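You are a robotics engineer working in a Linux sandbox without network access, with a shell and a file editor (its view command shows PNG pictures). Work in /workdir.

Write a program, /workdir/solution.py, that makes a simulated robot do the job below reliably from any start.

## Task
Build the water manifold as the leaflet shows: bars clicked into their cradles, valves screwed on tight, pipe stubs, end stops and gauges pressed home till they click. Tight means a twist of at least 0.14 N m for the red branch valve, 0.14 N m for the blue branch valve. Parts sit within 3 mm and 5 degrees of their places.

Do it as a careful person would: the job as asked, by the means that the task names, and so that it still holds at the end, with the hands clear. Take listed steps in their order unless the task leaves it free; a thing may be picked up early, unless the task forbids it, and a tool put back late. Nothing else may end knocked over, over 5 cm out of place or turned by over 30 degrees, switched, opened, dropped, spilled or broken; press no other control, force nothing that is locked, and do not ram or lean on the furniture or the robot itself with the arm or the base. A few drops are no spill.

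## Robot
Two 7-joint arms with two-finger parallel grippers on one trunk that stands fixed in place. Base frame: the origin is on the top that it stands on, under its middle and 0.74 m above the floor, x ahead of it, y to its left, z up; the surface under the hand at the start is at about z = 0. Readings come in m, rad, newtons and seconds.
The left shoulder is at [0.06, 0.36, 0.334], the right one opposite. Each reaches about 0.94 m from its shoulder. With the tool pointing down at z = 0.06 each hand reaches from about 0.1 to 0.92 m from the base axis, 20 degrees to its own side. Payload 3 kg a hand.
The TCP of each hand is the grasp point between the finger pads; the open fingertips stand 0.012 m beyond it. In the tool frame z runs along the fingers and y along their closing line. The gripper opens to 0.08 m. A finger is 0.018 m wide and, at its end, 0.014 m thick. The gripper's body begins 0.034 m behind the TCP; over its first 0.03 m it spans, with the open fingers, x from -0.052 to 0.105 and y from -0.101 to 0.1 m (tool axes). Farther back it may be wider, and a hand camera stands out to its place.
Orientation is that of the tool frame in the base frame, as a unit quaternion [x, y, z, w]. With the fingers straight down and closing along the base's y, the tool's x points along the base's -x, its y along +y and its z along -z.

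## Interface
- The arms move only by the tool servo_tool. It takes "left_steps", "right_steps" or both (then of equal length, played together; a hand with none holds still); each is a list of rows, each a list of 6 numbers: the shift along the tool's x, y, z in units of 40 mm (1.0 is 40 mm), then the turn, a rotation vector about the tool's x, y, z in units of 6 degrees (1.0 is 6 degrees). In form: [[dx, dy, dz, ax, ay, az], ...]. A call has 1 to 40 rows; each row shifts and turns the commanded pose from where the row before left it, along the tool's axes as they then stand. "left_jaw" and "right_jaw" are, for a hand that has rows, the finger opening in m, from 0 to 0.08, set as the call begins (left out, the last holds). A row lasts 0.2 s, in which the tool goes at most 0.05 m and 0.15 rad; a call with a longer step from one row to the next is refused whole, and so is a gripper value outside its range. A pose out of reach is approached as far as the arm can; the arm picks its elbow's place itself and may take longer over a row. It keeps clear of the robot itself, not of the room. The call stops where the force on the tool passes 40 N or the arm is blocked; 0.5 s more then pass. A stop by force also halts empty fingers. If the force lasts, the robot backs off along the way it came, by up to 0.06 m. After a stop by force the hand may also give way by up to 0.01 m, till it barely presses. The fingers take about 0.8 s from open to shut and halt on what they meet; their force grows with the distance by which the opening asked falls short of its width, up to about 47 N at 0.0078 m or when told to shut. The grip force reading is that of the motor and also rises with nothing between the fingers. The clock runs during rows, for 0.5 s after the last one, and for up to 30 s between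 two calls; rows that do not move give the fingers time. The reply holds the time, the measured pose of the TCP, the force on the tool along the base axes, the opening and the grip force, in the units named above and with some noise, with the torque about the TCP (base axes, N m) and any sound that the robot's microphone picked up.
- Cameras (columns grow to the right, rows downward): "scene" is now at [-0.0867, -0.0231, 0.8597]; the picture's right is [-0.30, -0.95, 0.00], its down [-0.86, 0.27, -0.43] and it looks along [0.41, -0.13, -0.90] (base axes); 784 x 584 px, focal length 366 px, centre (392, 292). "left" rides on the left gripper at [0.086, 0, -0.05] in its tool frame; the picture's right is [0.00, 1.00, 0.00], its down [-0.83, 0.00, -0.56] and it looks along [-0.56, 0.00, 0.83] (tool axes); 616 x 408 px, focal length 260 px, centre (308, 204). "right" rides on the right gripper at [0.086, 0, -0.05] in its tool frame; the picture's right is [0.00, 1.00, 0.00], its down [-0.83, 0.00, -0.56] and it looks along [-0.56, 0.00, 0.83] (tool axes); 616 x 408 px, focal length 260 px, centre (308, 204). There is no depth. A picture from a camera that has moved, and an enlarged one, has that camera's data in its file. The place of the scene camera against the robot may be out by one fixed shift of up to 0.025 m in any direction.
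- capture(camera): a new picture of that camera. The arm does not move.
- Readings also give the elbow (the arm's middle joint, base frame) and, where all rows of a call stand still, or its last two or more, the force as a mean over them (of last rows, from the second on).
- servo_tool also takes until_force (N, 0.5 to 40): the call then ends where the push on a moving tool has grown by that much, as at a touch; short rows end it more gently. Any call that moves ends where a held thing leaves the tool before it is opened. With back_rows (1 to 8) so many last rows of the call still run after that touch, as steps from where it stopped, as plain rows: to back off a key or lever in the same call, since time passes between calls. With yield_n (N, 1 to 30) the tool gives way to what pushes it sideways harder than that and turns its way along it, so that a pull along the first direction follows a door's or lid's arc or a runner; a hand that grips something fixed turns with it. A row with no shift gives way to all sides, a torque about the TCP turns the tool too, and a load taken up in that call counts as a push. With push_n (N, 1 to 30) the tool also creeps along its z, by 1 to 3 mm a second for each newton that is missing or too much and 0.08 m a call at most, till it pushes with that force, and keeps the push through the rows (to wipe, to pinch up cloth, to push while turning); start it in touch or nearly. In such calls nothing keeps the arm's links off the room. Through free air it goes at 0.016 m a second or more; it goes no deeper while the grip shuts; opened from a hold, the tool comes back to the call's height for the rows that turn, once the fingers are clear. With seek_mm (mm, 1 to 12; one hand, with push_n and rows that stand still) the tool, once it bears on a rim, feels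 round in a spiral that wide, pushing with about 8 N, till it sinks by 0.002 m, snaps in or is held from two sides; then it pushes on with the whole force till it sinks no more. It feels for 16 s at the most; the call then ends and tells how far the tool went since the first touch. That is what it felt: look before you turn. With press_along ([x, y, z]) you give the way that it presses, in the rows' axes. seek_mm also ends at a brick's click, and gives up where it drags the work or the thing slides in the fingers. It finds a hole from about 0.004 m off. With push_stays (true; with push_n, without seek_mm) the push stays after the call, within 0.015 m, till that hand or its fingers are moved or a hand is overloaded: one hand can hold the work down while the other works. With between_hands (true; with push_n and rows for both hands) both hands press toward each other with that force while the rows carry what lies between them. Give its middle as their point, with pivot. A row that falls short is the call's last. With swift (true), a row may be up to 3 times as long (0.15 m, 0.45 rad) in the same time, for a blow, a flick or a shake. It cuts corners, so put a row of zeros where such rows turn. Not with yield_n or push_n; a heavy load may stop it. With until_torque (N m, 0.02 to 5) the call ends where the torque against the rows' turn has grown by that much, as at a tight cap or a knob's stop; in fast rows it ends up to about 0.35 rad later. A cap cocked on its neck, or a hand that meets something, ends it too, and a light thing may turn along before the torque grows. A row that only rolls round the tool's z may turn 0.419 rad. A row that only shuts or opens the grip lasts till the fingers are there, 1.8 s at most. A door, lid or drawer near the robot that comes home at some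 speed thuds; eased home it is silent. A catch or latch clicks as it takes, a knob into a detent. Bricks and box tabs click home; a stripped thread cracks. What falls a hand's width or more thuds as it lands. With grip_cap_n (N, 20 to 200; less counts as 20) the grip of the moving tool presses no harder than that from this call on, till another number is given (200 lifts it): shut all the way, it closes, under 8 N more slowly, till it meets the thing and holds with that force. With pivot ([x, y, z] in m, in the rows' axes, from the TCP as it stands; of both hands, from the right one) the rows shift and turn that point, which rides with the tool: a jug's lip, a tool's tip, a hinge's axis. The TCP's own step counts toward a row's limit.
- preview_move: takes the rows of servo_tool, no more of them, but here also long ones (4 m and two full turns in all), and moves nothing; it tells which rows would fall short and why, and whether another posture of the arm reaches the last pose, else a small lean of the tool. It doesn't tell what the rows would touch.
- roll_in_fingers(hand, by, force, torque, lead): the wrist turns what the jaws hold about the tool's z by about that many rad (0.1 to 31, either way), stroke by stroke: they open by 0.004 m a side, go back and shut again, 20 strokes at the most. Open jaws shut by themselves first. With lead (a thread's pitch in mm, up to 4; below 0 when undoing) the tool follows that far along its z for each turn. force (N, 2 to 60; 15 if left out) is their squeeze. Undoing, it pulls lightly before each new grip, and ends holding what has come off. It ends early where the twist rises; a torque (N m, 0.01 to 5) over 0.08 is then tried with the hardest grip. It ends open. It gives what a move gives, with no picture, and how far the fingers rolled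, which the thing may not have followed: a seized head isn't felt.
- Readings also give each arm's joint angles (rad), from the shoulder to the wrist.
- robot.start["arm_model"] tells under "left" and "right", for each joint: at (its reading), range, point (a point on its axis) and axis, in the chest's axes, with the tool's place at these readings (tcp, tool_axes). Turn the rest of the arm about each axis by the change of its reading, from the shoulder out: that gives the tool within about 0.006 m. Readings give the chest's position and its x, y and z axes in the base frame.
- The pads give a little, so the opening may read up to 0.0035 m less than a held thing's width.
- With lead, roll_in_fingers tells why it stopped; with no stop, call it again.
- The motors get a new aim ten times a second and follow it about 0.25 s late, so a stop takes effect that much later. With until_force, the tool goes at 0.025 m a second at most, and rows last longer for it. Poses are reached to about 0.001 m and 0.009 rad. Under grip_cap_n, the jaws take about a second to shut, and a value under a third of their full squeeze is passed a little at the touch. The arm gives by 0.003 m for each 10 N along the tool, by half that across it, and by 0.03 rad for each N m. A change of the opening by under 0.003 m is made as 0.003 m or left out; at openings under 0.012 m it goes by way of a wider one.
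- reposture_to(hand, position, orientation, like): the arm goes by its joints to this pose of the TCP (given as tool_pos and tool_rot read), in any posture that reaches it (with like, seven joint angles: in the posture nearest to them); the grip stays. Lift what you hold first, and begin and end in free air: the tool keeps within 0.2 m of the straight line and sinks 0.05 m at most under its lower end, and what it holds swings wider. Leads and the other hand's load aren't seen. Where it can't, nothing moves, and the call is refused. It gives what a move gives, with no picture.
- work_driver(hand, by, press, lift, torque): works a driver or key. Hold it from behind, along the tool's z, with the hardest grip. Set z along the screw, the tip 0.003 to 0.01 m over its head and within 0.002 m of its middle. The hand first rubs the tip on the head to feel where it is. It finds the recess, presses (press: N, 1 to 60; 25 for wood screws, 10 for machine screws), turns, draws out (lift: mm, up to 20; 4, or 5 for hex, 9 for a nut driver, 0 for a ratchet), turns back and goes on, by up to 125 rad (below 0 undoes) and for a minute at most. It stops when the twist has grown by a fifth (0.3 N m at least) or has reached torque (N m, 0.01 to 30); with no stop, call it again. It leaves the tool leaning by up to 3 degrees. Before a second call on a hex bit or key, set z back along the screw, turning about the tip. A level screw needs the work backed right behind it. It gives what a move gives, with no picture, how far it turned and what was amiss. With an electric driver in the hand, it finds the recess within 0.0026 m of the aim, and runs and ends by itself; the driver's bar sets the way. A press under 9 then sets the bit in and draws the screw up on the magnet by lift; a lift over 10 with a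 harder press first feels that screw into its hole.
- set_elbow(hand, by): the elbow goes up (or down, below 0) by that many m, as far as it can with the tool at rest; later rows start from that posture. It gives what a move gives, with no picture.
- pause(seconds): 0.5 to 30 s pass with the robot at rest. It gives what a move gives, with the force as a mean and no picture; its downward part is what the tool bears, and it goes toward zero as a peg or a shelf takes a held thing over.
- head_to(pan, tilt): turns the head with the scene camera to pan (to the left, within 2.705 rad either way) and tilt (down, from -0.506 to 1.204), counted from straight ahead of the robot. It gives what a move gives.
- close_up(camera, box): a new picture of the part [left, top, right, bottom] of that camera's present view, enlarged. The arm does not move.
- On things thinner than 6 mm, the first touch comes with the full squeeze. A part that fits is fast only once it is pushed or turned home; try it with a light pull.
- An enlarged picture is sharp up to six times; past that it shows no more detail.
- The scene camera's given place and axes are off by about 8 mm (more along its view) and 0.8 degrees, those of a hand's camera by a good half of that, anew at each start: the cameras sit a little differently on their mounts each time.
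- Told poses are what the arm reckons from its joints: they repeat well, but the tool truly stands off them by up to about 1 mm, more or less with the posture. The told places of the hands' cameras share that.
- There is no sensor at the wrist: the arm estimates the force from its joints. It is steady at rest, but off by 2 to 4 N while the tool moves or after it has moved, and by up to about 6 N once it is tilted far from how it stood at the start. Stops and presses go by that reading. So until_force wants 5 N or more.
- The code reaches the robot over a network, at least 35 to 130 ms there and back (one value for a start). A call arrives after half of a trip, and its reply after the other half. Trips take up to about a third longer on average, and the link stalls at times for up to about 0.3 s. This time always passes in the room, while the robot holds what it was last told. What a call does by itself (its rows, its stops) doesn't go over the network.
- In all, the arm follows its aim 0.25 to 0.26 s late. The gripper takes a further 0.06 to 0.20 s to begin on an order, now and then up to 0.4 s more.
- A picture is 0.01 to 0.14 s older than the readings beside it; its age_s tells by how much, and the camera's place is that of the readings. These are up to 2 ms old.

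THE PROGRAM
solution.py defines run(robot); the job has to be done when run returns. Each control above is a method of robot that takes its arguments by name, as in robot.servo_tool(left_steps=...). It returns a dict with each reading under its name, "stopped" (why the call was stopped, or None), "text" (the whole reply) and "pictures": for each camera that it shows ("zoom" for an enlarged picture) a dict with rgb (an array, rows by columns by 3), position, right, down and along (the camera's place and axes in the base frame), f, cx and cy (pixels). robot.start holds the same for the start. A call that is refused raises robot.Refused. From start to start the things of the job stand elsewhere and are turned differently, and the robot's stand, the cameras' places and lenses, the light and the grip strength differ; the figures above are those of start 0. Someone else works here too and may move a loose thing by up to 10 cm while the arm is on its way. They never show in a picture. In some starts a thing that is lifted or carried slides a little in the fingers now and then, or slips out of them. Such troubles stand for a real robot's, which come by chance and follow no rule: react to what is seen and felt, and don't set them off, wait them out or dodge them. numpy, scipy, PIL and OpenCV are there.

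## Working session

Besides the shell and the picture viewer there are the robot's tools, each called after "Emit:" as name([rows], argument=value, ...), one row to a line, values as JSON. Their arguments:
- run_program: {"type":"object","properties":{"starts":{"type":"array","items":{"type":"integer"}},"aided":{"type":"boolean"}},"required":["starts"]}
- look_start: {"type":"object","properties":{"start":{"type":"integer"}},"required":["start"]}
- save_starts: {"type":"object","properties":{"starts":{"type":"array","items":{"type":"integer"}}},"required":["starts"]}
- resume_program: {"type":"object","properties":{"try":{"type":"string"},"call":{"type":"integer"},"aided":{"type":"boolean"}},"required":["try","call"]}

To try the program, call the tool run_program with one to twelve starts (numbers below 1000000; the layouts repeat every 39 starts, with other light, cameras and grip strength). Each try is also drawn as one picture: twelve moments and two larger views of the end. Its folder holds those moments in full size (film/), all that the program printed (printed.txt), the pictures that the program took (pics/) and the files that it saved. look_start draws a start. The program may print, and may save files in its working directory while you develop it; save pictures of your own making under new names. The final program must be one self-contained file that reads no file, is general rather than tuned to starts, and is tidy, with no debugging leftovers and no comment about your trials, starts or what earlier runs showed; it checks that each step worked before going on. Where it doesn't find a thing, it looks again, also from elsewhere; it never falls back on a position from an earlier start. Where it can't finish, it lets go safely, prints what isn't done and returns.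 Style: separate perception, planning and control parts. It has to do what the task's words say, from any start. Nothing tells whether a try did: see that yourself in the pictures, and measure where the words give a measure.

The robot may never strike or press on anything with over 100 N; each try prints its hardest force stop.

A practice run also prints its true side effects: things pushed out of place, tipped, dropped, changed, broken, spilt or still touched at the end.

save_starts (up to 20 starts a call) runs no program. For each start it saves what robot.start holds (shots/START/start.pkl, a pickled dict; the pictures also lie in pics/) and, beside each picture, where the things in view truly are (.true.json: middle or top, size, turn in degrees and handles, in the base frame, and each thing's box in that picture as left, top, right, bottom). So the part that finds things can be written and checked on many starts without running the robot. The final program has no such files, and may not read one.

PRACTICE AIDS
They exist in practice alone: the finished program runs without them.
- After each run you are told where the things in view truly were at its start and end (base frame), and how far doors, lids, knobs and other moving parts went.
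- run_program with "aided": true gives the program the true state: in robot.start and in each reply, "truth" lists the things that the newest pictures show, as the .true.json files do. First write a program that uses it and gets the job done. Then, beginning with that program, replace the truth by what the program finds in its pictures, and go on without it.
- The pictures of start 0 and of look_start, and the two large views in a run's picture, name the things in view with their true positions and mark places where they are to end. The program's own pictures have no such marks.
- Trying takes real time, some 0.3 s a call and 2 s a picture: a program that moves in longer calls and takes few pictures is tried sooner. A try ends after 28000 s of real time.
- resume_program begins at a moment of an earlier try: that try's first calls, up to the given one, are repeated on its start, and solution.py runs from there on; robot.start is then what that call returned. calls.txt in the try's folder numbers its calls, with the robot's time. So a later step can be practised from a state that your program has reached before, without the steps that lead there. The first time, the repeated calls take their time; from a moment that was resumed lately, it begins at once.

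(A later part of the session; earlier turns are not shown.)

```bash
cd /workdir && cat src/46_grasp.py src/30_scene.py; for s in 0 2; do echo == $s; grep -n "tighten\|roll_\|valve [0-9]" runs/030_start$s/log.txt | cut -c1-260 | head -40; done
```

```text
# ======================================================================================
# Planning: ways to take hold
# ======================================================================================

# How high on a part's axis the TCP lies when it takes the part from above, and the width there.
TOP_GRIPS = {"bar": (41.5 * MM, 20 * MM), "valve": (57 * MM, 24.5 * MM), "short stub": (60 * MM, 16 * MM),
             "long stub": (90 * MM, 16 * MM), "end stop": (18 * MM, 24.8 * MM), "gauge": (33 * MM, 42 * MM)}
LEANS = np.array([0, 15, -15, 30, -30, 45]) * DEG
RIGHTING_LEANS = np.array([44, 39, 48, -28, -23, -31]) * DEG
TIP_GAP = 2.2 * MM  # the fingertips keep this far above what a thing rests on


@dataclass
class Grasp:
    """A tool pose in which a hand takes a thing as it rests."""
    tool: np.ndarray
    width: float
    cost: float
    lifts: bool = True  # if not, it is only good for sliding the thing
    hold: np.ndarray = None  # the thing's pose in the tool's frame, once the pads have squared it

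    @property
    def opening(self):
        return min(self.width + 13 * MM, 80 * MM)


def standing(thing):
    return bool(thing.axis[2] > 0.9)


def finger_reach(lean):
    """How far the fingertips of a leaning hand stand below its TCP, and beside it."""
    c, s = np.cos(lean), abs(np.sin(lean))
    return 12 * MM * c + 9 * MM * s, 12 * MM * s + 9 * MM * c


def grasp_at(place, floor, yaw, lean, width, cost):
    """A grasp with the hand leant toward the yaw (which lifts its camera) and its fingertips above a floor."""
    height = max(place[2], floor + finger_reach(lean)[0] + TIP_GAP)
    return Grasp(frame(pointing_down(yaw) @ rot(EY, lean), (*place[:2], height)), width, cost)


def grasps_from_above(thing, floor):
    """Grasps of the upper end of a thing that stands on either end."""
    height, width = TOP_GRIPS[thing.kind]
    leans, cost = LEANS, 0.0
    if thing.kind == "bar":
        floor, cost = floor + BAR_TOP - 0.5 * MM, 3.0
    elif not standing(thing):
        height, width = 5 * MM, 30 * MM if thing.kind == "valve" else 24.8 * MM
        leans = np.r_[LEANS, 50 * DEG, 58 * DEG]
    place = carry(thing.pose, height * EZ)
    return [grasp_at(place, floor, yaw, lean, width, cost + 5 * abs(lean)) for lean in leans for yaw in ALL_ROUND]


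def grasps_across(thing, floor, place, width, direction, cost):
    """Grasps whose fingers close square to a direction."""
    return [grasp_at(carry(thing.pose, place), floor, heading(direction) + turn, lean, width, cost + 5 * abs(lean))
            for turn in (0, np.pi) for lean in LEANS]


def righting_grasps(thing, floor):
    """Grasps of a lying thing's top end, leant so that a quarter turn of the hand stands it up."""
    height, width = TOP_GRIPS[thing.kind]
    found = []
    for lean in RIGHTING_LEANS:
        beside = finger_reach(lean)[1]
        along = {"bar": BAR_TOP + 2 * MM + beside, "valve": 45.8 * MM + beside, "end stop": 22 * MM}.get(thing.kind, height)
        found.append(grasp_at(carry(thing.pose, along * EZ), floor, heading(thing.axis) + np.pi * (lean < 0), lean,
                              width, 4 * abs(lean - (44 if lean > 0 else -28) * DEG) + (lean < 0)))
    return found


def bar_grasps(bar, floor):
    found = grasps_from_above(bar, floor) if standing(bar) else righting_grasps(bar, floor)
    for x in np.array([0, 20, -20, 40, -40, 55, -55, 80, -80, 103, -103]) * MM:
        from_stud = abs((x + STUD_PITCH / 2) % STUD_PITCH - STUD_PITCH / 2)
        width = STUD_TOP if from_stud < 12 * MM and not standing(bar) else BAR_TOP
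        place = (x, 0, 18 * MM if standing(bar) else width / 2)
        if standing(bar) or not 5 * MM < from_stud < 22 * MM:
            for grasp in grasps_across(bar, floor, place, width, bar.pose[:3, 0], min(abs(x) / 0.028, 2.5) ** 2):
                grasp.lifts = abs(x) < 0.06
                found.append(grasp)
    return found


def lying_grasps(thing, floor):
    height, width = TOP_GRIPS[thing.kind]
    length = thing.shape.corners[:, 2].max()
    found = righting_grasps(thing, floor)
    place = (0, 0, height if thing.kind in ("valve", "gauge") else length / 2)
    found += grasps_across(thing, floor, place, width, thing.axis, 1)
    if thing.kind == "valve":
        found += grasps_across(thing, floor, (0, 0, 1.5 * MM), 31 * MM, thing.axis, 2)
        if abs(thing.pose[2, 0]) < 0.3:
            found += grasps_across(thing, floor, (5.6 * MM, 0, 28 * MM), 37 * MM, thing.axis, 1)
    sideways = np.cross(thing.axis, EZ)
    for aside in (0, 4 * MM, -4 * MM) if length < 72 * MM else ():
        place = length / 2 * EZ + aside * sideways @ thing.pose[:3, :3]
        found += grasps_across(thing, floor, place, length, sideways, 1.5 + 200 * abs(aside))
    return found


def grasps(thing):
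    """All the ways to take a thing, whatever stands round it."""
    ways = bar_grasps if thing.kind == "bar" else grasps_from_above if abs(thing.axis[2]) > 0.8 else lying_grasps
    found = ways(thing, thing.points[:, 2].min())
    for grasp in found:
        hold = inverse(grasp.tool) @ thing.pose
        axis = hold[:3, 2]
        grasp.hold = turn_onto(axis, axis * (EY if abs(axis[1]) > 0.7 else 1 - EY)) @ hold
    return found


# ======================================================================================
# Perception: what is known of the room
# ======================================================================================

class Camera:
    """A hand camera: its place on the tool, and what has been learnt of its mount and colours."""

    def __init__(self, picture, tool):
        self.on_tool = inverse(tool) @ View(picture).told
        self.mount, self.cast = np.eye(4), 0.0

    def view(self, shot):
        view = View(shot.picture, self.mount, self.cast)
        fingers = hand_shape(round(shot.opening / MM)).solids[:4]
        view.mask_robot([carry(view.told @ inverse(self.on_tool), f.corners) for f in fingers], shot.balls)
        return view

    def overhead(self, place, yaws):
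        """Tool poses that hold the camera at a place, looking straight down."""
        return frame(rot(EZ, yaws) @ np.diag([1.0, -1.0, -1.0]), place) @ inverse(self.on_tool)


@dataclass
class Shot:
    """A picture, with the opening of its hand and the balls that cover the arms."""
    picture: dict
    opening: float
    balls: np.ndarray


class Scene:
    """The things in the room: fixed ones, loose ones, and those mounted on the board."""

    def __init__(self, feet):
        self.fixed = [Thing("mast", ANY, np.eye(4))] + [Thing("arm foot", ANY, frame(p=foot)) for foot in feet]
        self.unseen = [Thing(kind, ANY, np.eye(4)) for kind in ("clutter", "back of the bench")]
        self.board, self.loose, self.mounted = None, [], []
        self.bench = np.array([(-0.06, -0.42), (0.8, 0.42)])

    @property
    def things(self):
        return self.fixed + self.mounted + self.loose

    def set_board(self, board):
        self.board = board
        self.fixed.append(board)
        self.bench = board.pose[:2, 3] + np.array([(-0.375, -0.675), (0.515, 0.675)])

    def area(self, middle, reach):
        """The part of the bench round a place, or all of it."""
        return self.bench if middle is None else np.clip(middle[:2] + np.array([[-reach], [reach]]), *self.bench)

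    def update(self, views, middle=None, reach=0.0, held=()):
        """Brings the loose things, or those round one place, up to date with new pictures."""
        def known():
            return self.things + list(held)

        def in_sight(thing):
            usable = [view for view in views if view.steep(thing.middle)]
            return within(thing.middle, self.area(middle, reach)) and agreement(thing, usable, known())[2] > 0.4
        former = list(filter(in_sight, self.loose))
        self.loose = [t for t in self.loose if t not in former]
        racks, stubs = [t for t in former if t.kind == "rack"], [t for t in former if t.racked]
        area = self.area(middle, reach + 0.12)
        self.loose += discover(views, [("rack", WOOD)], known() + stubs, area, racks)
        for rack in [t for t in self.loose if t.kind == "rack"]:
            self.loose += stubs_in(rack, views, known(), stubs)
        self.loose += discover(views, list(PARTS), known(), area, [t for t in former if t not in racks + stubs])

    def confirm(self, thing, views):
        """Fits one loose thing to new pictures, and tells whether they bear it out."""
        fit_on_bench(thing, views, self.things)
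        return merit(thing, views, self.things, 0.25) > 0

    def add_strays(self, views, middle=None, reach=0.0):
        """Seeks the missing parts on top of the other things."""
        for kind, colour in self.missing():
            stray = find_stray(kind, colour, views, self.things, self.area(middle, reach))
            self.loose += [stray] if stray else []

    def missing(self):
        return PARTS - Counter((t.kind, t.colour) for t in self.things)

    def on_board(self, thing):
        return self.board.shape.distance(carry(inverse(self.board.pose), [(*thing.middle[:2], BOARD_TOP / 2)]))[0] < 0
== 0
39: 319.2 #229 PLAN blue valve 3s right carry blue valve [586.8, -536.4, 14.0] w 24.5 lean [39.0, 51.0] to [228.7, -732.2, 60.3] cost 7.5
44: 369.4 #260 PLAN blue valve 1s right mount blue valve [230.3, -727.1, 29.1] w 24.5 lean [0.0, 0.0] to [361.5, -229.2, 104.8] cost 3.2
54: 429.0 #305   valve 0.80 [-0.8, 0.8, 5.9] [-0.0, 0.0, -2.7]
55: 436.1 #310     roll_ None heard None pos [362.0, -229.6, 105.4] F [-0.2, -0.8, -0.3] w 0.0375 rolled 18.85 7 M [0.2, -0.05, -0.03]
56: 523.8 #331   tighten False [0.08, 0.14, 0.14, 0.14, 0.14, 0.14, 0.15, 0.14, 0.15, 0.14, 0.15, 0.15, 0.15, 0.15, 0.15, 0.15, 0.15] open 0.18
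57: 523.8 #332     roll_ it has come off its thread and is still held heard pop pos [360.9, -229.9, 105.0] F [-0.8, 0.5, -1.6] w 0.0241 rolled 0.0 1 M [0.02, -0.04, 0.11]
59: 556.3 #354   tighten False [0.05, 0.05, 0.04, 0.04, 0.04, 0.04, 0.03, 0.03, 0.03, 0.03, 0.03, 0.03, 0.03, 0.03, 0.03, 0.03, 0.03] open 0.09
60: 556.3 #355     roll_ the twist at the wrist rose to the torque asked for heard None pos [362.2, -230.0, 104.6] F [0.1, 0.9, -1.3] w 0.0364 rolled 1.222 3 M [0.02, 0.01, 0.04]
61: 601.9 #377   tighten False [0.09, 0.08, 0.08, 0.08, 0.08, 0.08, 0.08, 0.09, 0.09, 0.1, 0.09, 0.09, 0.09, 0.1, 0.1, 0.1, 0.09] open 0.09
62: 601.9 #378     roll_ the twist at the wrist rose to the torque asked for heard None pos [362.3, -230.2, 103.9] F [-1.2, -0.9, 0.6] w 0.0378 rolled 0.035 2 M [0.03, -0.13, -0.09]
63: 643.9 #399   tighten False [0.06, 0.06, 0.06, 0.07, 0.07, 0.07, 0.06, 0.06, 0.06, 0.07, 0.06, 0.06, 0.07, 0.06, 0.07, 0.07, 0.07] open 0.11
64: 643.9 #400     roll_ the twist at the wrist rose to the torque asked for heard None pos [362.0, -229.9, 104.0] F [-0.3, -1.1, -1.3] w 0.0378 rolled 0.017 2 M [0.1, -0.06, 0.1]
65: 685.6 #421   tighten False [0.0, -0.01, -0.01, -0.01, -0.01, 0.0, 0.0, 0.0, 0.0, 0.0, 0.01, 0.01, 0.01, 0.01, 0.01, 0.02, 0.01] open -0.01
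66: 685.6 #422     roll_ the twist at the wrist rose to the torque asked for heard None pos [364.7, -229.4, 102.4] F [0.0, 0.3, -0.6] w 0.0591 rolled 0.384 2 M [0.03, 0.06, 0.16]
67: 745.1 #444   tighten False [0.03, 0.07, 0.03, 0.05, 0.1, 0.05, 0.02, 0.11, -0.05, 0.08, 0.12, 0.06, -0.02, 0.09, 0.07, 0.12, 0.04] open 0.03
68: 745.1 #445     roll_ the twist at the wrist rose to the torque asked for heard None pos [362.8, -229.3, 100.6] F [-0.2, -0.5, -1.7] w 0.0588 rolled 1.03 2 M [0.03, -0.05, 0.06]
69: 796.6 #467   tighten False [-0.02, 0.01, -0.02, 0.04, 0.08, 0.01, -0.03, 0.13, 0.1, 0.16, 0.04, 0.11, 0.07, 0.08, 0.01, 0.18, 0.1] open 0.17
70: 796.6 #468     roll_ the twist at the wrist rose to the torque asked for heard None pos [362.6, -229.6, 99.3] F [-1.2, -0.1, -0.8] w 0.0585 rolled 1.204 2 M [-0.02, -0.08, -0.12]
71: 847.6 #490   tighten False [-0.1, 0.05, 0.1, -0.05, -0.02, 0.04, 0.1, 0.07, 0.09, 0.06, 0.02, 0.01, 0.12, 0.01, 0.02, -0.04, -0.01] open -0.02
72: 850.3 #494   valve 0.78 [-1.1, 0.7, 1.2] [0.0, -0.0, 92.5]
73: 857.5 #501   valve 0.79 [-0.5, -0.4, 2.3] [-0.0, -0.0, 90.5]
74: 864.6 #506     roll_ the twist at the wrist rose to the torque asked for heard None pos [362.1, -230.1, 110.2] F [0.7, 0.2, -0.7] w 0.0358 rolled 0.873 2 M [0.02, 0.01, 0.03]
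75: 880.9 #508     roll_ the twist at the wrist rose to the torque asked for heard None pos [362.1, -230.3, 110.0] F [-0.9, -0.3, -0.6] w 0.0358 rolled 0.017 2 M [0.04, -0.04, 0.02]
76: 893.9 #510     roll_ the twist at the wrist rose to the torque asked for heard None pos [362.1, -230.4, 109.8] F [-0.5, 0.3, -0.9] w 0.0358 rolled 0.017 2 M [0.04, -0.11, 0.09]
77: 906.6 #512     roll_ the twist at the wrist rose to the torque asked for heard None pos [361.9, -230.3, 109.5] F [0.2, 0.5, -1.4] w 0.0358 rolled 0.0 2 M [0.02, 0.17, 0.04]
78: 920.0 #514     roll_ the twist at the wrist rose to the torque asked for heard None pos [361.9, -230.4, 109.3] F [0.2, 0.0, -0.9] w 0.0358 rolled 0.017 2 M [-0.03, 0.06, 0.15]
79: 933.6 #516     roll_ the twist at the wrist rose to the torque asked for heard None pos [362.0, -230.5, 109.2] F [-1.0, -1.3, -0.6] w 0.0358 rolled 0.017 2 M [0.25, -0.25, -0.12]
80: 946.6 #518     roll_ the twist at the wrist rose to the torque asked for heard None pos [362.0, -230.6, 109.1] F [-0.8, -0.4, -0.5] w 0.0358 rolled 0.017 2 M [-0.03, -0.06, 0.08]
81: 959.9 #520     roll_ the twist at the wrist rose to the torque asked for heard None pos [362.1, -230.7, 109.0] F [-0.7, 0.4, -1.2] w 0.0358 rolled 0.035 2 M [0.05, -0.04, 0.07]
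82: 975.8 #525   valve 0.78 [-0.5, -0.4, 2.2] [-0.0, -0.0, 94.4]
83: 978.9 #529   valve 0.78 [-0.8, 0.5, 1.2] [0.0, 0.0, -2.9]
84: 985.8 #534     roll_ the twist at the wrist rose to the torque asked for heard None pos [361.8, -229.6, 110.0] F [-0.5, -0.1, -0.7] w 0.0367 rolled 0.035 2 M [0.03, -0.07, -0.07]
85: 999.7 #536     roll_ the twist at the wrist rose to the torque asked for heard None pos [361.8, -229.7, 109.9] F [-0.7, -0.4, 0.5] w 0.0358 rolled 0.017 2 M [0.08, 0.02, 0.08]
86:1013.0 #538     roll_ the twist at the wrist rose to the torque asked for heard None pos [362.0, -229.9, 109.6] F [-0.1, 0.5, -0.8] w 0.0358 rolled 0.017 2 M [0.09, 0.03, -0.01]
87:1026.3 #540     roll_ the twist at the wrist rose to the torque asked for heard None pos [362.1, -230.1, 109.5] F [-0.5, 0.1, -0.5] w 0.0358 rolled 0.0 2 M [0.0, -0.11, -0.08]
88:1039.6 #542     roll_ the twist at the wrist rose to the torque asked for heard None pos [362.2, -230.3, 109.4] F [0.3, 0.1, -0.7] w 0.0358 rolled 0.017 2 M [-0.13, 0.11, -0.15]
89:1052.9 #544     roll_ the twist at the wrist rose to the torque asked for heard None pos [362.2, -230.9, 109.4] F [-0.7, -0.3, -0.5] w 0.0358 rolled 0.017 2 M [0.05, -0.08, -0.01]
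90:1065.9 #546     roll_ the twist at the wrist rose to the torque asked for heard None pos [362.3, -231.1, 109.3] F [-1.3, -0.1, -1.1] w 0.0358 rolled 0.017 2 M [-0.03, 0.0, -0.02]
91:1079.6 #548     roll_ the twist at the wrist rose to the torque asked for heard None pos [362.3, -231.3, 109.1] F [-0.2, -0.3, -0.7] w 0.0358 rolled 0.0 2 M [0.15, 0.0, -0.03]
92:1095.2 #553   valve 0.77 [-0.7, 0.1, 1.4] [-0.0, -0.0, 102.2]
== 2
86: 539.1 #382 PLAN blue valve 3s right carry blue valve [471.5, -182.8, 14.0] w 24.5 lean [28.0, 62.0] to [304.5, -666.6, 59.4] cost 9.9
92: 588.7 #414 PLAN blue valve 1s right mount blue valve [299.7, -669.7, 29.1] w 24.5 lean [0.0, 0.1] to [362.5, -180.4, 104.9] cost 2.3
103: 634.8 #451   valve 0.73 [-0.6, -0.4, 5.0] [-0.0, -0.0, 0.8]
104: 642.1 #456     roll_ None heard None pos [361.5, -180.0, 105.5] F [0.3, 1.1, 1.5] w 0.0385 rolled 16.93 6 M [-0.02, 0.09, -0.02]
105: 708.5 #457     roll_ None heard None pos [361.6, -180.5, 104.7] F [0.7, 1.6, 1.9] w 0.0381 rolled 1.92 2 M [-0.16, 0.18, -0.15]
106: 760.5 #478   tighten False [0.05, -0.11, -0.03, -0.14, -0.08, -0.08, -0.03, 0.09, 0.06, 0.02, 0.15, 0.03, -0.07, -0.05, 0.0, -0.03, 0.07] open -0.03
107: 760.5 #479     roll_ None heard None pos [362.0, -180.1, 102.8] F [-0.4, 2.6, 1.2] w 0.0364 rolled 2.496 3 M [-0.3, 0.02, -0.03]
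108: 813.3 #501   tighten False [-0.1, -0.12, 0.0, -0.1, -0.05, -0.15, -0.02, -0.1, -0.07, -0.07, -0.06, -0.05, 0.01, 0.06, -0.07, -0.05, -0.12] open -0.1
109: 813.3 #502     roll_ None heard None pos [360.9, -180.1, 101.2] F [1.4, 1.2, 1.6] w 0.0378 rolled 2.496 3 M [-0.14, 0.24, -0.06]
110: 866.2 #523   tighten False [0.0, -0.18, -0.05, -0.02, 0.0, -0.07, -0.02, -0.04, -0.04, -0.01, -0.12, -0.13, -0.2, -0.02, -0.19, -0.14, -0.08] open -0.06
111: 866.2 #524     roll_ None heard None pos [361.3, -180.2, 99.4] F [-0.1, 2.1, 0.7] w 0.0388 rolled 2.496 3 M [-0.17, -0.02, -0.14]
113: 920.1 #545   tighten False [-0.09, -0.06, -0.14, -0.07, -0.04, -0.12, -0.04, -0.12, -0.12, -0.12, -0.08, -0.16, -0.07, -0.18, -0.11, -0.12, -0.16] open -0.19
114: 922.8 #549   valve 0.75 [-0.2, -0.5, 3.1] [-0.0, -0.0, 134.4]
115: 926.9 #553   valve 0.80 [0.2, -0.4, 3.1] [-0.0, -0.0, -150.3]
116: 934.0 #558     roll_ the twist at the wrist rose to the torque asked for heard None pos [361.7, -179.9, 109.0] F [-1.0, 1.4, 0.8] w 0.0367 rolled 2.059 3 M [-0.15, 0.06, -0.09]
117: 961.3 #560     roll_ the twist at the wrist rose to the torque asked for heard None pos [361.4, -179.8, 108.8] F [-0.4, 2.0, 0.8] w 0.0357 rolled 0.0 2 M [-0.14, 0.15, 0.0]
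118: 974.4 #562     roll_ the twist at the wrist rose to the torque asked for heard None pos [361.3, -179.6, 108.5] F [0.0, 0.1, 1.3] w 0.0357 rolled 0.017 2 M [0.05, 0.15, -0.16]
119: 987.4 #564     roll_ the twist at the wrist rose to the torque asked for heard None pos [361.1, -179.5, 108.0] F [-0.5, 2.1, 1.3] w 0.0357 rolled 0.0 2 M [-0.2, 0.11, -0.13]
120:1000.7 #566     roll_ the twist at the wrist rose to the torque asked for heard None pos [361.1, -179.3, 107.8] F [0.5, 1.7, 0.3] w 0.0357 rolled 0.0 2 M [-0.02, 0.26, -0.06]
121:1014.0 #568     roll_ the twist at the wrist rose to the torque asked for heard None pos [361.0, -179.1, 107.5] F [0.9, 2.1, 1.3] w 0.0357 rolled 0.0 2 M [-0.2, 0.15, -0.1]
122:1027.0 #570     roll_ the twist at the wrist rose to the torque asked for heard None pos [360.9, -179.0, 107.5] F [0.3, 2.0, 1.0] w 0.0357 rolled 0.0 2 M [-0.2, 0.1, -0.03]
123:1040.2 #572     roll_ the twist at the wrist rose to the torque asked for heard None pos [360.9, -179.0, 107.4] F [0.4, 2.8, 1.9] w 0.0357 rolled 0.0 2 M [-0.22, 0.15, -0.18]
124:1055.9 #577   valve 0.76 [0.8, 0.5, 2.3] [0.0, -0.0, -54.1]
125:1061.7 #581   valve 0.75 [-0.1, -0.2, 1.4] [-0.0, 0.0, 0.8]
126:1069.0 #586     roll_ the twist at the wrist rose to the torque asked for heard None pos [362.6, -180.8, 110.7] F [-0.9, 1.7, 1.6] w 0.0388 rolled 0.384 2 M [-0.16, 0.05, -0.2]
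127:1082.9 #587     roll_ the twist at the wrist rose to the torque asked for heard None pos [362.4, -180.7, 110.6] F [-0.1, 2.5, 1.2] w 0.0357 rolled 0.017 2 M [-0.4, 0.06, -0.18]
128:1096.2 #589     roll_ the twist at the wrist rose to the torque asked for heard None pos [362.4, -180.7, 110.2] F [-0.5, 2.0, 0.8] w 0.0357 rolled 0.0 2 M [-0.25, 0.1, -0.16]
129:1109.5 #591     roll_ the twist at the wrist rose to the torque asked for heard None pos [362.4, -180.8, 110.0] F [-0.4, 2.9, 0.4] w 0.0357 rolled 0.017 2 M [-0.39, 0.11, -0.11]
130:1122.6 #593     roll_ the twist at the wrist rose to the torque asked for heard None pos [362.4, -180.9, 109.7] F [-1.0, 3.1, 2.0] w 0.0357 rolled 0.0 2 M [-0.24, 0.04, -0.12]
131:1135.9 #595     roll_ the twist at the wrist rose to the torque asked for heard None pos [362.7, -180.8, 109.5] F [-0.4, 2.1, 2.0] w 0.0357 rolled 0.017 2 M [-0.33, 0.17, -0.07]
132:1148.9 #597     roll_ the twist at the wrist rose to the torque asked for heard None pos [362.7, -180.8, 109.2] F [-1.3, 2.0, 2.2] w 0.0357 rolled 0.0 2 M [-0.2, -0.01, -0.06]
133:1161.9 #599     roll_ the twist at the wrist rose to the torque asked for heard None pos [362.4, -180.9, 108.8] F [-0.3, 2.3, 0.6] w 0.0357 rolled 0.017 2 M [-0.21, 0.18, -0.25]
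134:1177.3 #604   valve 0.75 [0.1, 0.2, 1.7] [-0.0, -0.0, 0.6]
135:1177.3 #604 PLAN blue valve 4s right carry blue valve [556.9, -415.4, 14.0] w 24.5 lean [31.0, 59.0] to [324.6, -666.6, 59.7] cost 8.7
139:1221.9 #631 PLAN blue valve 1s right mount blue valve [320.5, -669.7, 29.1] w 24.5 lean [0.0, 0.1] to [362.6, -100.4, 104.7] cost 2.1
149:1268.5 #668   valve 0.74 [-0.2, -0.2, 6.6] [-0.0, -0.0, 0.7]
150:1276.0 #673     roll_ None heard None pos [362.1, -100.7, 104.5] F [-1.6, 3.3, 2.3] w 0.0388 rolled 16.755 6 M [-0.36, -0.05, -0.08]
151:1341.8 #674     roll_ None heard None pos [361.8, -100.3, 105.6] F [-0.1, 2.3, 2.7] w 0.0388 rolled 2.094 3 M [-0.21, 0.23, -0.22]
152:1392.5 #695   tighten False [-0.14, -0.15, -0.3, -0.17, -0.18, -0.23, -0.21, -0.26, -0.23, -0.29, -0.07, -0.29, -0.21, -0.07, -0.22, -0.17, -0.04] open -0.03
153:1392.5 #696     roll_ None heard None pos [361.4, -100.1, 104.5] F [-0.9, 1.5, 1.4] w 0.0388 rolled 2.496 3 M [-0.17, 0.1, -0.21]
```

```bash
cd /workdir && ls runs/030_start0 | grep -v "^o0" | head; sed -n 305,336p runs/030_start0/calls.txt | cut -c1-330
```

```text
calls.txt
dump.pkl
film
film.png
log.txt
o1175_upd.jpg
o1188_hold.jpg
o1199_upd.jpg
o1210_hold.jpg
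o1210_upd.jpg
305 429.1 s close_up
306 432.6 s servo_tool
307 433.8 s servo_tool
308 434.9 s servo_tool
309 436.1 s servo_tool
310 503.9 s roll_in_fingers
311 507.1 s servo_tool
312 508.3 s servo_tool
313 509.3 s servo_tool
314 510.1 s servo_tool
315 510.8 s servo_tool
316 511.6 s servo_tool
317 512.4 s servo_tool
318 513.1 s servo_tool
319 513.9 s servo_tool
320 514.7 s servo_tool
321 515.5 s servo_tool
322 516.2 s servo_tool
323 517.0 s servo_tool
324 517.8 s servo_tool
325 518.5 s servo_tool
326 519.3 s servo_tool
327 520.1 s servo_tool
328 520.9 s servo_tool
329 521.6 s servo_tool
330 522.8 s servo_tool
331 523.8 s servo_tool
332 535.1 s roll_in_fingers
333 536.0 s servo_tool
334 539.8 s servo_tool
335 541.0 s servo_tool
336 542.0 s servo_tool
```

```bash
cd /workdir && for s in 0 1 2 3 6 9 12 13 16 19 26 31; do echo "== $s"; grep -n "SETBACK\|NONE\|STRAYS\|UNCONFIRMED\|left the tool\|pop\|press False\|survey\|REFUSED" runs/030_start$s/log.txt | cut -c1-210 | head -14; done
```

```text
== 0
1:  88.6 #95 survey 26 missing {} board [314.0, -149.4, -0.2] [([-3.7, -2.9, 1.9], [0.5, -0.1, 0.0]), ([-0.7, -2.1, 3.0], [-0.2, 0.1, -0.2])]
10: 203.6 #151 REFUSED reposture_to it found no way there; nothing moved
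27: 277.5 #199 REFUSED reposture_to it found no way there; nothing moved
57: 523.8 #332     roll_ it has come off its thread and is still held heard pop pos [360.9, -229.9, 105.0] F [-0.8, 0.5, -1.6] w 0.0241 rolled 0.0 1 M [0.02, -0.04, 0.11]
96:1120.9 #568 REFUSED reposture_to it found no way there; nothing moved
280:3547.6 #1546 REFUSED reposture_to it found no way there; nothing moved
329:4195.9 #1763 PLAN blue short stub 2s NONE
331:4245.8 #1826   STRAYS 2s [] missing {('short stub', 4): 1}
332:4245.8 #1826 PLAN blue short stub 1s NONE
334:4299.3 #1885   STRAYS 0s [] missing {}
== 1
1:  94.4 #96 survey 24 missing {} board [313.2, -250.9, 0.7] [([-0.2, 3.1, -5.8], [0.0, 0.1, 0.4]), ([1.7, 3.9, 8.6], [-0.1, -0.4, -0.3])]
3: 130.8 #100 REFUSED reposture_to it found no way there; nothing moved
4: 130.8 #100 REFUSED reposture_to it found no way there; nothing moved
5: 132.0 #101 REFUSED reposture_to it found no way there; nothing moved
6: 132.9 #102 SETBACK right the right arm can't get there
9: 163.6 #116 REFUSED reposture_to it found no way there; nothing moved
10: 163.6 #116 REFUSED reposture_to it found no way there; nothing moved
11: 164.9 #117 REFUSED reposture_to it found no way there; nothing moved
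12: 165.8 #118 SETBACK right the right arm can't get there
17: 209.6 #145 REFUSED reposture_to it found no way there; nothing moved
18: 209.6 #145 REFUSED reposture_to it found no way there; nothing moved
19: 210.8 #146 REFUSED reposture_to it found no way there; nothing moved
20: 211.7 #147 SETBACK right the right arm can't get there
25: 248.7 #173 REFUSED reposture_to it found no way there; nothing moved
== 2
1: 103.0 #103 survey 25 missing {} board [315.3, -100.6, -0.3] [([-3.0, 1.9, 1.1], [-0.3, -0.1, 0.1]), ([-3.9, -0.9, 5.2], [-0.4, 0.1, 0.5])]
14: 227.1 #157   UNCONFIRMED blue bar [299.8, -669.2, 20.0]
53: 361.0 #259 SETBACK right the board is not where it was put
63: 450.1 #321 REFUSED reposture_to it found no way there; nothing moved
112: 894.5 #526     servo None heard pop pos [363.0, -179.6, 99.5] F [-1.5, 3.3, 1.3] w 0.0241
169:1702.4 #802 REFUSED reposture_to it found no way there; nothing moved
170:1705.3 #804 REFUSED reposture_to it found no way there; nothing moved
175:1735.9 #827 REFUSED reposture_to it found no way there; nothing moved
320:3861.5 #1655 SETBACK right the fingers missed the red valve
324:3882.9 #1679   STRAYS 0s [] missing {('short stub', 4): 1}
326:3897.8 #1684 REFUSED reposture_to it found no way there; nothing moved
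327:3899.2 #1685 REFUSED reposture_to it found no way there; nothing moved
328:3900.2 #1686 REFUSED reposture_to it found no way there; nothing moved
329:3901.5 #1687 SETBACK left the left arm can't get there
== 3
1:  83.2 #93 survey 26 missing {} board [314.8, -248.8, -1.0] [([0.1, -0.0, -4.1], [-0.3, 0.3, -0.0]), ([2.2, -1.7, 4.0], [-0.3, 0.1, -0.3])]
9: 171.8 #129   UNCONFIRMED blue bar [177.3, -783.7, 20.0]
43: 351.9 #260 SETBACK right the fingers missed the blue valve
49: 380.4 #281 REFUSED reposture_to it found no way there; nothing moved
77: 700.7 #439 REFUSED reposture_to it found no way there; nothing moved
120:1169.3 #664     roll_ it has come off its thread and is still held heard pop pos [362.5, -170.5, 104.5] F [-0.6, 0.9, 0.3] w 0.0246 rolled 0.0 1 M [-0.06, 0.05, -0.07]
154:1843.5 #913 REFUSED reposture_to it found no way there; nothing moved
155:1844.7 #914 REFUSED reposture_to it found no way there; nothing moved
156:1845.7 #915 REFUSED reposture_to it found no way there; nothing moved
157:1848.0 #916 SETBACK left the left arm can't get there
160:1880.1 #933 REFUSED reposture_to it found no way there; nothing moved
161:1881.5 #934 REFUSED reposture_to it found no way there; nothing moved
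162:1882.5 #935 REFUSED reposture_to it found no way there; nothing moved
163:1883.6 #936 SETBACK right the right arm can't get there
== 6
1:  86.9 #95 survey 26 missing {} board [314.4, -148.9, -0.5] [([2.1, -0.9, -7.4], [0.2, -0.3, 0.5]), ([-3.3, 1.1, 5.4], [-0.3, -0.1, 0.7])]
4: 147.8 #112 REFUSED reposture_to it found no way there; nothing moved
14: 218.3 #156   UNCONFIRMED blue bar [264.0, -667.4, 20.0]
32: 307.9 #217   UNCONFIRMED red bar [118.3, 59.3, 20.0]
55: 457.4 #307 REFUSED reposture_to it found no way there; nothing moved
119:1257.2 #667     servo stopped in row 1 (right hand): touch heard pop pos [361.9, -150.1, 110.2] F [-0.2, -0.6, -6.6] w 0.0244
142:1515.0 #777     repos stopped (right hand): the held thing left the tool heard None pos [394.9, -675.5, 134.9] F [-0.5, 0.2, -1.2] w 0.0
143:1516.5 #777 SETBACK right the right arm was stopped: stopped (right hand): the held thing left the tool; the commanded pose is now the measured one
223:2495.5 #1235     servo stopped in row 5 (left hand): the held thing left the tool heard None pos [273.9, 306.2, 75.0] F [1.6, 1.2, -3.4] w 0.0
224:2497.1 #1235 SETBACK left the red valve slipped out of the fingers
231:2526.8 #1258     repos stopped (left hand): the held thing left the tool heard None pos [442.9, 358.8, 150.1] F [0.0, 3.0, -3.0] w 0.0
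232:2530.9 #1258 SETBACK left the left arm was stopped: stopped (left hand): the held thing left the tool; the commanded pose is now the measured one
241:2593.7 #1302     servo stopped in row 4 (left hand): the held thing left the tool heard None pos [518.4, 378.5, 60.3] F [1.1, 2.9, -4.2] w 0.0
242:2594.8 #1302 SETBACK left the red valve slipped out of the fingers
== 9
1:  81.0 #89 survey 28 missing {} board [315.1, -250.7, -0.8] [([4.6, -3.6, -6.2], [0.1, 0.0, 0.3]), ([0.8, 5.2, 5.2], [-0.1, -0.1, 0.1])]
9: 190.2 #136 REFUSED reposture_to it found no way there; nothing moved
118:1276.8 #634     repos stopped (right hand): the held thing left the tool heard thud pos [471.4, -337.1, 178.7] F [0.2, 0.4, -0.5] w 0.0
119:1278.4 #634 SETBACK right the right arm was stopped: stopped (right hand): the held thing left the tool; the commanded pose is now the measured one
123:1294.1 #654   STRAYS 0s [] missing {('valve', 4): 1}
124:1294.1 #654 PLAN blue valve 0s NONE
126:1345.2 #715   STRAYS 2s [] missing {('valve', 3): 1}
150:1585.6 #812 REFUSED reposture_to it found no way there; nothing moved
157:1624.2 #837 REFUSED reposture_to it found no way there; nothing moved
166:1671.1 #873     roll_ it has come off its thread and is still held heard pop pos [268.9, -330.5, 109.3] F [2.3, -1.7, 2.9] w 0.0245 rolled 3.578 2 M [0.18, 0.25, 0.05]
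171:1808.0 #898     roll_ it has come off its thread and is still held heard pop pos [267.7, -329.8, 105.4] F [2.2, 0.0, -0.2] w 0.0248 rolled 1.798 2 M [0.12, 0.11, -0.07]
174:1851.5 #921     roll_ it has come off its thread and is still held heard pop pos [269.0, -330.8, 104.2] F [1.5, -2.3, 11.2] w 0.0248 rolled 2.478 2 M [0.27, 0.19, 0.13]
248:3080.5 #1351 PLAN red valve 0s NONE
250:3126.3 #1412   STRAYS 4s [('blue short stub', [348.8, -514.5, 39.5], [-0.03, 0.01, 1.0])] missing {}
== 12
1:  84.8 #93 survey 24 missing {} board [316.0, -150.4, 0.1] [([-4.3, 5.0, 2.4], [-0.2, 0.5, 0.2]), ([-3.2, 0.8, 0.0], [-0.3, -0.7, 0.1])]
6: 135.0 #109 REFUSED reposture_to it found no way there; nothing moved
30: 253.9 #192 SETBACK right the board is not where it was put
39: 319.4 #237 REFUSED reposture_to it found no way there; nothing moved
111:1024.8 #560     servo stopped in row 1 (right hand): touch heard pop pos [361.2, -150.6, 108.4] F [3.8, 1.8, -4.0] w 0.0228
122:1171.0 #607     repos stopped (right hand): the held thing left the tool heard None pos [340.8, -720.7, 110.2] F [0.9, 2.8, 0.1] w 0.0
123:1173.6 #607 SETBACK right the right arm was stopped: stopped (right hand): the held thing left the tool; the commanded pose is now the measured one
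292:2725.0 #1365     roll_ it has come off its thread and is still held heard pop pos [269.4, -67.9, 101.8] F [1.1, 0.3, -3.1] w 0.0248 rolled 0.925 2 M [-0.05, -0.01, -0.24]
312:2925.6 #1476 PLAN red short stub 3s NONE
314:2971.2 #1539   STRAYS 2s [] missing {('short stub', 3): 1}
315:2971.2 #1539 PLAN red short stub 1s NONE
317:3022.8 #1598   STRAYS 0s [] missing {}
318:3022.8 #1598 PLAN red short stub 2s NONE
320:3075.2 #1658   STRAYS 0s [] missing {}
== 13
1:  92.0 #97 survey 26 missing {} board [315.3, -251.7, -0.1] [([-1.6, 0.5, -9.8], [0.1, -0.1, -0.0]), ([-1.8, 0.9, -5.5], [-0.3, -0.0, 0.0])]
29: 312.4 #222   press False F [1.0, 0.0, 0.0] zero [1.0, -1.0, -5.0]
34: 356.9 #251   press False F [-1.0, 3.0, 36.0] zero [1.0, -2.0, 0.0]
39: 390.5 #275   press False F [-1.0, 4.0, 37.0] zero [-0.0, -0.0, 0.0]
44: 423.8 #299   press False F [-0.0, 3.0, 37.0] zero [-2.0, -1.0, -0.0]
56: 492.5 #348   press False F [-1.0, 2.0, 33.0] zero [-2.0, -1.0, -5.0]
61: 536.2 #376   press False F [-2.0, 5.0, 36.0] zero [-1.0, -1.0, -0.0]
66: 565.7 #397   press False F [-2.0, 4.0, 35.0] zero [-2.0, -2.0, 1.0]
71: 596.4 #419   press False F [-1.0, 3.0, 37.0] zero [-1.0, -1.0, -0.0]
== 16
1:  97.8 #92 survey 29 missing {('valve', 3): 2, ('bar', 4): 1, ('valve', 4): 3, ('short stub', 4): 1, ('long stub', 4): 1} board [455.8, 573.8, -0.1] [([-0.6, -0.4, -0.7], [0.3, -0.0, 0.4]), ([0.5, 0.2, -2.8],
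2:  97.8 #92 PLAN blue bar 0s NONE
4: 175.7 #148   STRAYS 29s [('blue short stub', [321.7, 1192.8, 32.6], [-0.67, 0.04, -0.74])] missing {('gauge', 5): 1, ('valve', 3): 1, ('bar', 4): 1, ('valve', 4): 3, ('long stub', 4): 1}
5: 175.7 #148 PLAN blue bar 0s NONE
7: 260.0 #199   STRAYS 8s [('blue short stub', [300.5, -76.6, 57.0], [0.07, -0.57, 0.82])] missing {('valve', 3): 1, ('bar', 4): 1, ('valve', 4): 3, ('long stub', 4): 1}
8: 260.0 #199 PLAN blue bar 0s NONE
10: 331.2 #256   STRAYS 24s [('blue short stub', [303.9, 1128.1, 50.8], [-0.98, 0.2, 0.0])] missing {('gauge', 5): 1, ('valve', 3): 1, ('bar', 4): 1, ('valve', 4): 3, ('long stub', 4): 1}
11: 331.2 #256 PLAN blue bar 0s NONE
18: 414.3 #285 REFUSED reposture_to it found no way there; nothing moved
20: 422.5 #292 SETBACK left the board is not where it was put
21: 428.1 #295     repos stopped (left hand): the held thing left the tool heard None pos [447.4, 283.1, 126.6] F [-1.4, 0.8, -2.8] w 0.0
25: 459.4 #322   STRAYS 2s [] missing {('gauge', 5): 1, ('valve', 3): 1, ('bar', 4): 1, ('valve', 4): 3, ('short stub', 4): 1, ('long stub', 4): 1}
32: 497.4 #344 SETBACK left the board is not where it was put
38: 527.2 #376   STRAYS 3s [] missing {('gauge', 5): 1, ('valve', 3): 1, ('bar', 4): 1, ('valve', 4): 3, ('short stub', 4): 1, ('long stub', 4): 1}
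== 19
1: 101.6 #103 survey 25 missing {} board [314.8, 50.7, 0.3] [([1.4, -3.6, -7.4], [0.3, -0.3, 0.1]), ([-3.2, 1.3, -4.2], [0.0, -0.4, 0.2])]
9: 208.0 #155     servo stopped in row 6 (left hand): the held thing left the tool heard None pos [445.9, 586.1, 87.3] F [-0.3, 2.2, -1.7] w 0.0
10: 209.8 #155 SETBACK left the blue bar slipped out of the fingers
27: 280.0 #210 REFUSED reposture_to it found no way there; nothing moved
28: 281.4 #211 REFUSED reposture_to it found no way there; nothing moved
29: 282.5 #212 REFUSED reposture_to it found no way there; nothing moved
32: 292.6 #222 SETBACK left the fingers missed the red bar
65: 470.1 #343     servo None heard pop pos [362.2, -30.8, 110.5] F [0.9, 3.2, 3.8] w 0.0227
102:1022.6 #528 REFUSED reposture_to it found no way there; nothing moved
172:1917.6 #903 SETBACK right the right arm was stopped: stopped (right hand): the arm was blocked (hand on something outside); the commanded pose is now the measured one
245:2815.4 #1179 REFUSED reposture_to it found no way there; nothing moved
284:3120.0 #1342   UNCONFIRMED red long stub [401.4, 367.9, 55.0]
== 26
1:  71.3 #84 survey 24 missing {} board [266.9, -199.4, -0.8] [([-4.0, -0.9, -9.2], [-0.0, -0.1, -0.2]), ([-6.2, 2.9, 4.8], [-0.4, 0.2, 0.5])]
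25: 237.4 #175   UNCONFIRMED red bar [86.2, 48.6, 20.0]
30: 284.0 #203   UNCONFIRMED red bar [86.7, 48.8, 20.0]
36: 344.1 #246   UNCONFIRMED red bar [86.6, 49.1, 20.0]
41: 389.8 #273   UNCONFIRMED red bar [86.5, 48.7, 20.0]
46: 435.6 #300   UNCONFIRMED red bar [86.4, 48.7, 20.0]
52: 497.9 #344   UNCONFIRMED red bar [86.5, 49.0, 20.0]
57: 543.6 #371   UNCONFIRMED red bar [86.7, 48.9, 20.0]
62: 594.8 #399   UNCONFIRMED red bar [86.4, 48.8, 20.0]
67: 643.5 #427   UNCONFIRMED red bar [86.5, 49.1, 20.0]
73: 707.1 #471   UNCONFIRMED red bar [86.3, 49.0, 20.0]
78: 752.9 #498   UNCONFIRMED red bar [86.3, 49.0, 20.0]
83: 802.7 #526   UNCONFIRMED red bar [86.3, 48.8, 20.0]
88: 852.4 #554   UNCONFIRMED red bar [86.4, 48.8, 20.0]
== 31
1:  91.9 #85 survey 29 missing {('gauge', 5): 2, ('bar', 3): 1, ('bar', 4): 1, ('valve', 4): 3, ('long stub', 4): 1} board [487.9, 568.1, -0.0] [([-0.4, -0.1, -0.9], [0.2, -0.1, 0.2]), ([-1.7, 0.5, -1.4], [-0.1
2:  91.9 #85 PLAN blue bar 0s NONE
4: 176.2 #149   STRAYS 27s [] missing {('gauge', 5): 2, ('bar', 3): 1, ('bar', 4): 1, ('valve', 4): 3, ('long stub', 4): 1}
5: 176.2 #149 PLAN blue bar 0s NONE
7: 255.2 #198   STRAYS 19s [] missing {('gauge', 5): 1, ('bar', 3): 1, ('valve', 3): 1, ('bar', 4): 1, ('valve', 4): 3, ('long stub', 4): 1}
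8: 255.2 #198 PLAN blue bar 0s NONE
10: 333.6 #255   STRAYS 20s [('blue short stub', [317.5, -84.7, 45.4], [-0.03, -0.49, 0.87])] missing {('gauge', 5): 2, ('bar', 3): 1, ('bar', 4): 1, ('valve', 4): 3, ('long stub', 4): 1}
11: 333.6 #255 PLAN blue bar 0s NONE
12: 333.6 #255 PLAN red bar 0s NONE
14: 422.2 #319   STRAYS 24s [('blue short stub', [319.5, 1185.3, 31.9], [-0.66, 0.11, -0.75])] missing {('gauge', 5): 2, ('bar', 3): 1, ('bar', 4): 1, ('valve', 4): 3, ('long stub', 4): 1}
15: 422.2 #319 PLAN red bar 0s NONE
17: 503.1 #368   STRAYS 18s [] missing {('gauge', 5): 2, ('bar', 3): 1, ('valve', 3): 1, ('bar', 4): 1, ('valve', 4): 3, ('long stub', 4): 1}
18: 503.1 #368 PLAN red bar 0s NONE
20: 583.0 #425   STRAYS 24s [('blue short stub', [317.2, -84.7, 45.0], [-0.05, -0.48, 0.87])] missing {('gauge', 5): 2, ('bar', 3): 1, ('bar', 4): 1, ('valve', 4): 3, ('long stub', 4): 1}
```

```bash
cd /workdir && sed -n 110,124p runs/030_start6/log.txt | cut -c1-250; echo; sed -n 103,116p runs/030_start12/log.txt | cut -c1-250; echo; sed -n 58,74p runs/030_start19/log.txt | cut -c1-250; echo; sed -n 160,178p runs/030_start9/log.txt | cut -c1-250
```

```text
1215.4 #634   hold 0.45 [0.1, -0.0, 1.7] [5.6, 0.9, 4.5]
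1225.1 #641 PLAN blue valve 1s right mount blue valve [343.9, -726.2, 29.1] w 24.5 lean [0.0, 0.1] to [361.6, -148.8, 104.6] cost 2.7
1230.2 #645   update new [('blue long stub', [405.8, -492.8, 55.0], np.float64(1.0))] gone []
1230.2 #645   approach ([-0.2, -0.7, 0.0], [0.0, 0.0, -0.1])
1241.3 #652   took w 0.0244 51.1
1247.1 #657   hold 0.80 [0.7, 0.8, 0.1] [0.0, -0.0, -0.4]
1247.1 #657   aim part-nominal [0.4, 0.0, -0.0] tool [362.7, -149.6, 104.7]
1250.5 #661   hold 0.78 [-0.0, 0.1, 0.1] [0.0, -0.0, -0.7]
1250.5 #661   aim part-nominal [0.5, -0.0, -0.0] tool [362.8, -149.7, 104.8]
1257.2 #667     servo stopped in row 1 (right hand): touch heard pop pos [361.9, -150.1, 110.2] F [-0.2, -0.6, -6.6] w 0.0244
1259.5 #669     servo stopped in row 1 (right hand): touch heard snap pos [362.7, -149.8, 110.5] F [0.6, 0.5, -1.5] w 0.0244
1263.3 #671   release at home+ [0.2, 0.6, 5.0] [-0.1, -0.0, 0.1]
1268.7 #677   valve 0.74 [-0.6, -0.6, 5.4] [-0.0, -0.0, -1.2]
1273.6 #680     roll_ None heard None pos [362.4, -150.5, 106.7] F [-1.1, -0.1, -0.7] w 0.0385 rolled 16.755 6 M [0.14, -0.24, 0.11]
1339.2 #681     roll_ None heard None pos [361.6, -149.4, 106.1] F [-0.5, -0.3, -1.5] w 0.0387 rolled 2.094 2 M [0.1, -0.02, 0.08]

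 987.0 #529 PLAN blue valve 1s right mount blue valve [196.4, -721.3, 29.1] w 24.5 lean [0.0, 0.1] to [363.3, -150.2, 105.1] cost 3.0
 993.3 #533   approach ([0.2, -1.1, -0.0], [0.0, 0.0, 0.2])
1004.2 #540   took w 0.0228 44.1
1012.9 #548   hold 0.78 [-2.3, -0.3, -0.4] [-0.2, -0.0, -5.3]
1012.9 #548   aim part-nominal [0.2, 0.1, -0.0] tool [361.2, -150.6, 104.8]
1016.0 #552   hold 0.79 [-0.5, 0.3, -0.1] [-0.0, 0.0, -0.3]
1016.0 #552   aim part-nominal [0.1, 0.3, -0.0] tool [360.8, -150.9, 104.7]
1022.7 #558     servo stopped in row 1 (right hand): touch heard None pos [360.3, -150.8, 115.7] F [0.5, 0.6, -0.4] w 0.0228
1024.8 #560     servo stopped in row 1 (right hand): touch heard pop pos [361.2, -150.6, 108.4] F [3.8, 1.8, -4.0] w 0.0228
1028.8 #562   release at home+ [0.5, 0.7, 3.5] [0.1, -0.2, 0.0]
1028.8 #563     servo None heard snap pos [361.3, -150.2, 108.2] F [0.8, 1.6, 1.9] w 0.038
1034.3 #568   valve 0.74 [0.1, 0.2, 4.8] [0.0, -0.0, -1.4]
1041.4 #573     roll_ None heard None pos [361.6, -150.7, 105.6] F [-0.5, 1.2, 1.9] w 0.0386 rolled 16.755 6 M [-0.15, 0.1, 0.08]
1106.1 #574     roll_ None heard None pos [361.2, -150.4, 104.9] F [0.3, 1.4, 2.2] w 0.0389 rolled 2.094 2 M [-0.09, 0.14, -0.03]

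 450.3 #323   took w 0.0227 47.1
 457.3 #330   hold 0.66 [0.4, -0.2, 0.0] [0.1, -0.1, 1.2]
 457.3 #330   aim part-nominal [1.4, -0.9, 0.0] tool [362.9, -30.2, 105.4]
 460.4 #334   hold 0.73 [-0.5, 0.1, 0.0] [0.0, -0.0, 0.9]
 460.4 #334   aim part-nominal [1.2, -0.7, -0.0] tool [363.2, -30.1, 105.4]
 467.0 #340     servo stopped in row 1 (left hand): touch heard None pos [363.5, -30.7, 116.5] F [-2.0, 0.8, -0.3] w 0.0229
 469.1 #342     servo stopped in row 1 (left hand): touch heard None pos [363.6, -30.2, 116.0] F [-2.5, 1.5, -1.7] w 0.0227
 470.1 #343     servo None heard pop pos [362.2, -30.8, 110.5] F [0.9, 3.2, 3.8] w 0.0227
 487.6 #343   SEEK left 5.1 [-1.0, -0.7, 5.1]
 491.7 #346   release at home+ [-1.1, -0.3, 5.9] [0.2, -0.0, 1.6]
 499.2 #352   valve 0.79 [0.2, 1.2, 8.7] [-0.0, -0.0, -1.3]
 506.2 #357     roll_ None heard None pos [361.9, -30.1, 106.3] F [-0.7, -1.3, 0.2] w 0.0365 rolled 18.85 7 M [0.16, -0.23, 0.12]
 592.9 #379   tighten False [0.03, 0.03, 0.02, 0.02, 0.03, 0.02, 0.02, 0.01, 0.01, 0.01, 0.02, 0.01, 0.02, 0.02, 0.01, 0.02, 0.01] open 0.04
 592.9 #380     roll_ None heard None pos [362.5, -30.6, 105.0] F [-1.1, -1.0, 0.7] w 0.0365 rolled 2.496 3 M [0.11, -0.31, 0.14]
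 636.3 #402   tighten False [0.02, 0.03, 0.03, 0.03, 0.02, 0.03, 0.03, 0.03, 0.02, 0.03, 0.03, 0.03, 0.02, 0.02, 0.03, 0.03, 0.03] open 0.07
 636.3 #403     roll_ None heard None pos [362.6, -29.4, 104.6] F [-2.3, 0.5, 0.4] w 0.0386 rolled 2.496 3 M [-0.14, -0.33, -0.2]
 679.0 #424   tighten False [0.13, -0.01, -0.02, -0.01, -0.02, -0.02, -0.01, -0.02, -0.02, -0.01, -0.02, -0.02, -0.02, -0.03, -0.02, -0.01, -0.01] open 0.06

1635.2 #848   hold 0.77 [-1.2, -0.2, 1.0] [-0.2, -0.7, -0.2]
1635.2 #848   aim part-nominal [2.9, 0.5, 0.0] tool [269.8, -330.3, 105.4]
1642.1 #854     servo stopped in row 1 (right hand): touch heard None pos [270.0, -330.9, 111.8] F [-0.7, -0.5, 0.8] w 0.0227
1644.5 #856     servo stopped in row 1 (right hand): touch heard None pos [270.0, -330.9, 111.8] F [-0.9, -2.4, 0.4] w 0.0227
1648.2 #858   release at home+ [-0.2, -0.2, 7.6] [0.1, -0.1, -0.2]
1663.9 #868   valve 0.78 [-0.3, -0.6, 3.4] [-0.0, -0.0, 1.3]
1671.1 #873     roll_ it has come off its thread and is still held heard pop pos [268.9, -330.5, 109.3] F [2.3, -1.7, 2.9] w 0.0245 rolled 3.578 2 M [0.18, 0.25, 0.05]
1687.8 #874     servo None heard snap pos [268.9, -330.5, 109.3] F [1.5, -1.5, 0.9] w 0.0406
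1688.8 #875     roll_ None heard None pos [268.4, -330.3, 107.0] F [2.1, -2.7, -1.0] w 0.0385 rolled 9.372 7 M [0.25, 0.29, 0.05]
1750.2 #876     roll_ None heard None pos [268.4, -330.3, 106.6] F [0.5, -1.5, -0.2] w 0.0381 rolled 5.899 3 M [0.09, -0.02, 0.14]
1808.0 #897   tighten False [0.08, 0.09, 0.07, 0.15, 0.18, 0.21, 0.11, 0.07, 0.06, -0.01, 0.09, 0.03, 0.04, -0.01, 0.12, 0.11, 0.06] open 0.01
1808.0 #898     roll_ it has come off its thread and is still held heard pop pos [267.7, -329.8, 105.4] F [2.2, 0.0, -0.2] w 0.0248 rolled 1.798 2 M [0.12, 0.11, -0.07]
1823.0 #899     servo None heard snap pos [267.6, -329.7, 105.3] F [1.0, -0.8, 0.2] w 0.0395
1851.5 #920   tighten False [0.11, 0.11, 0.09, 0.24, 0.13, 0.07, 0.21, 0.03, 0.23, 0.1, 0.3, 0.08, 0.18, -0.04, 0.01, 0.11, 0.21] open 0.12
1851.5 #921     roll_ it has come off its thread and is still held heard pop pos [269.0, -330.8, 104.2] F [1.5, -2.3, 11.2] w 0.0248 rolled 2.478 2 M [0.27, 0.19, 0.13]
1897.6 #943   tighten False [0.25, 0.26, 0.11, 0.03, 0.19, 0.14, 0.03, -0.01, 0.15, 0.0, 0.16, 0.13, 0.05, 0.08, 0.12, 0.19, 0.07] open 0.01
1897.6 #944     roll_ None heard None pos [267.9, -330.3, 100.6] F [1.9, -2.0, -0.6] w 0.0395 rolled 2.496 3 M [0.23, 0.34, 0.04]
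1949.6 #965   tighten False [0.1, 0.1, 0.07, 0.09, 0.04, 0.14, 0.03, 0.11, -0.09, 0.05, 0.28, 0.07, 0.13, -0.02, 0.24, 0.16, 0.09] open 0.07
1952.3 #969   valve 0.78 [-1.6, -1.1, 3.7] [-0.0, -0.0, -47.2]
```

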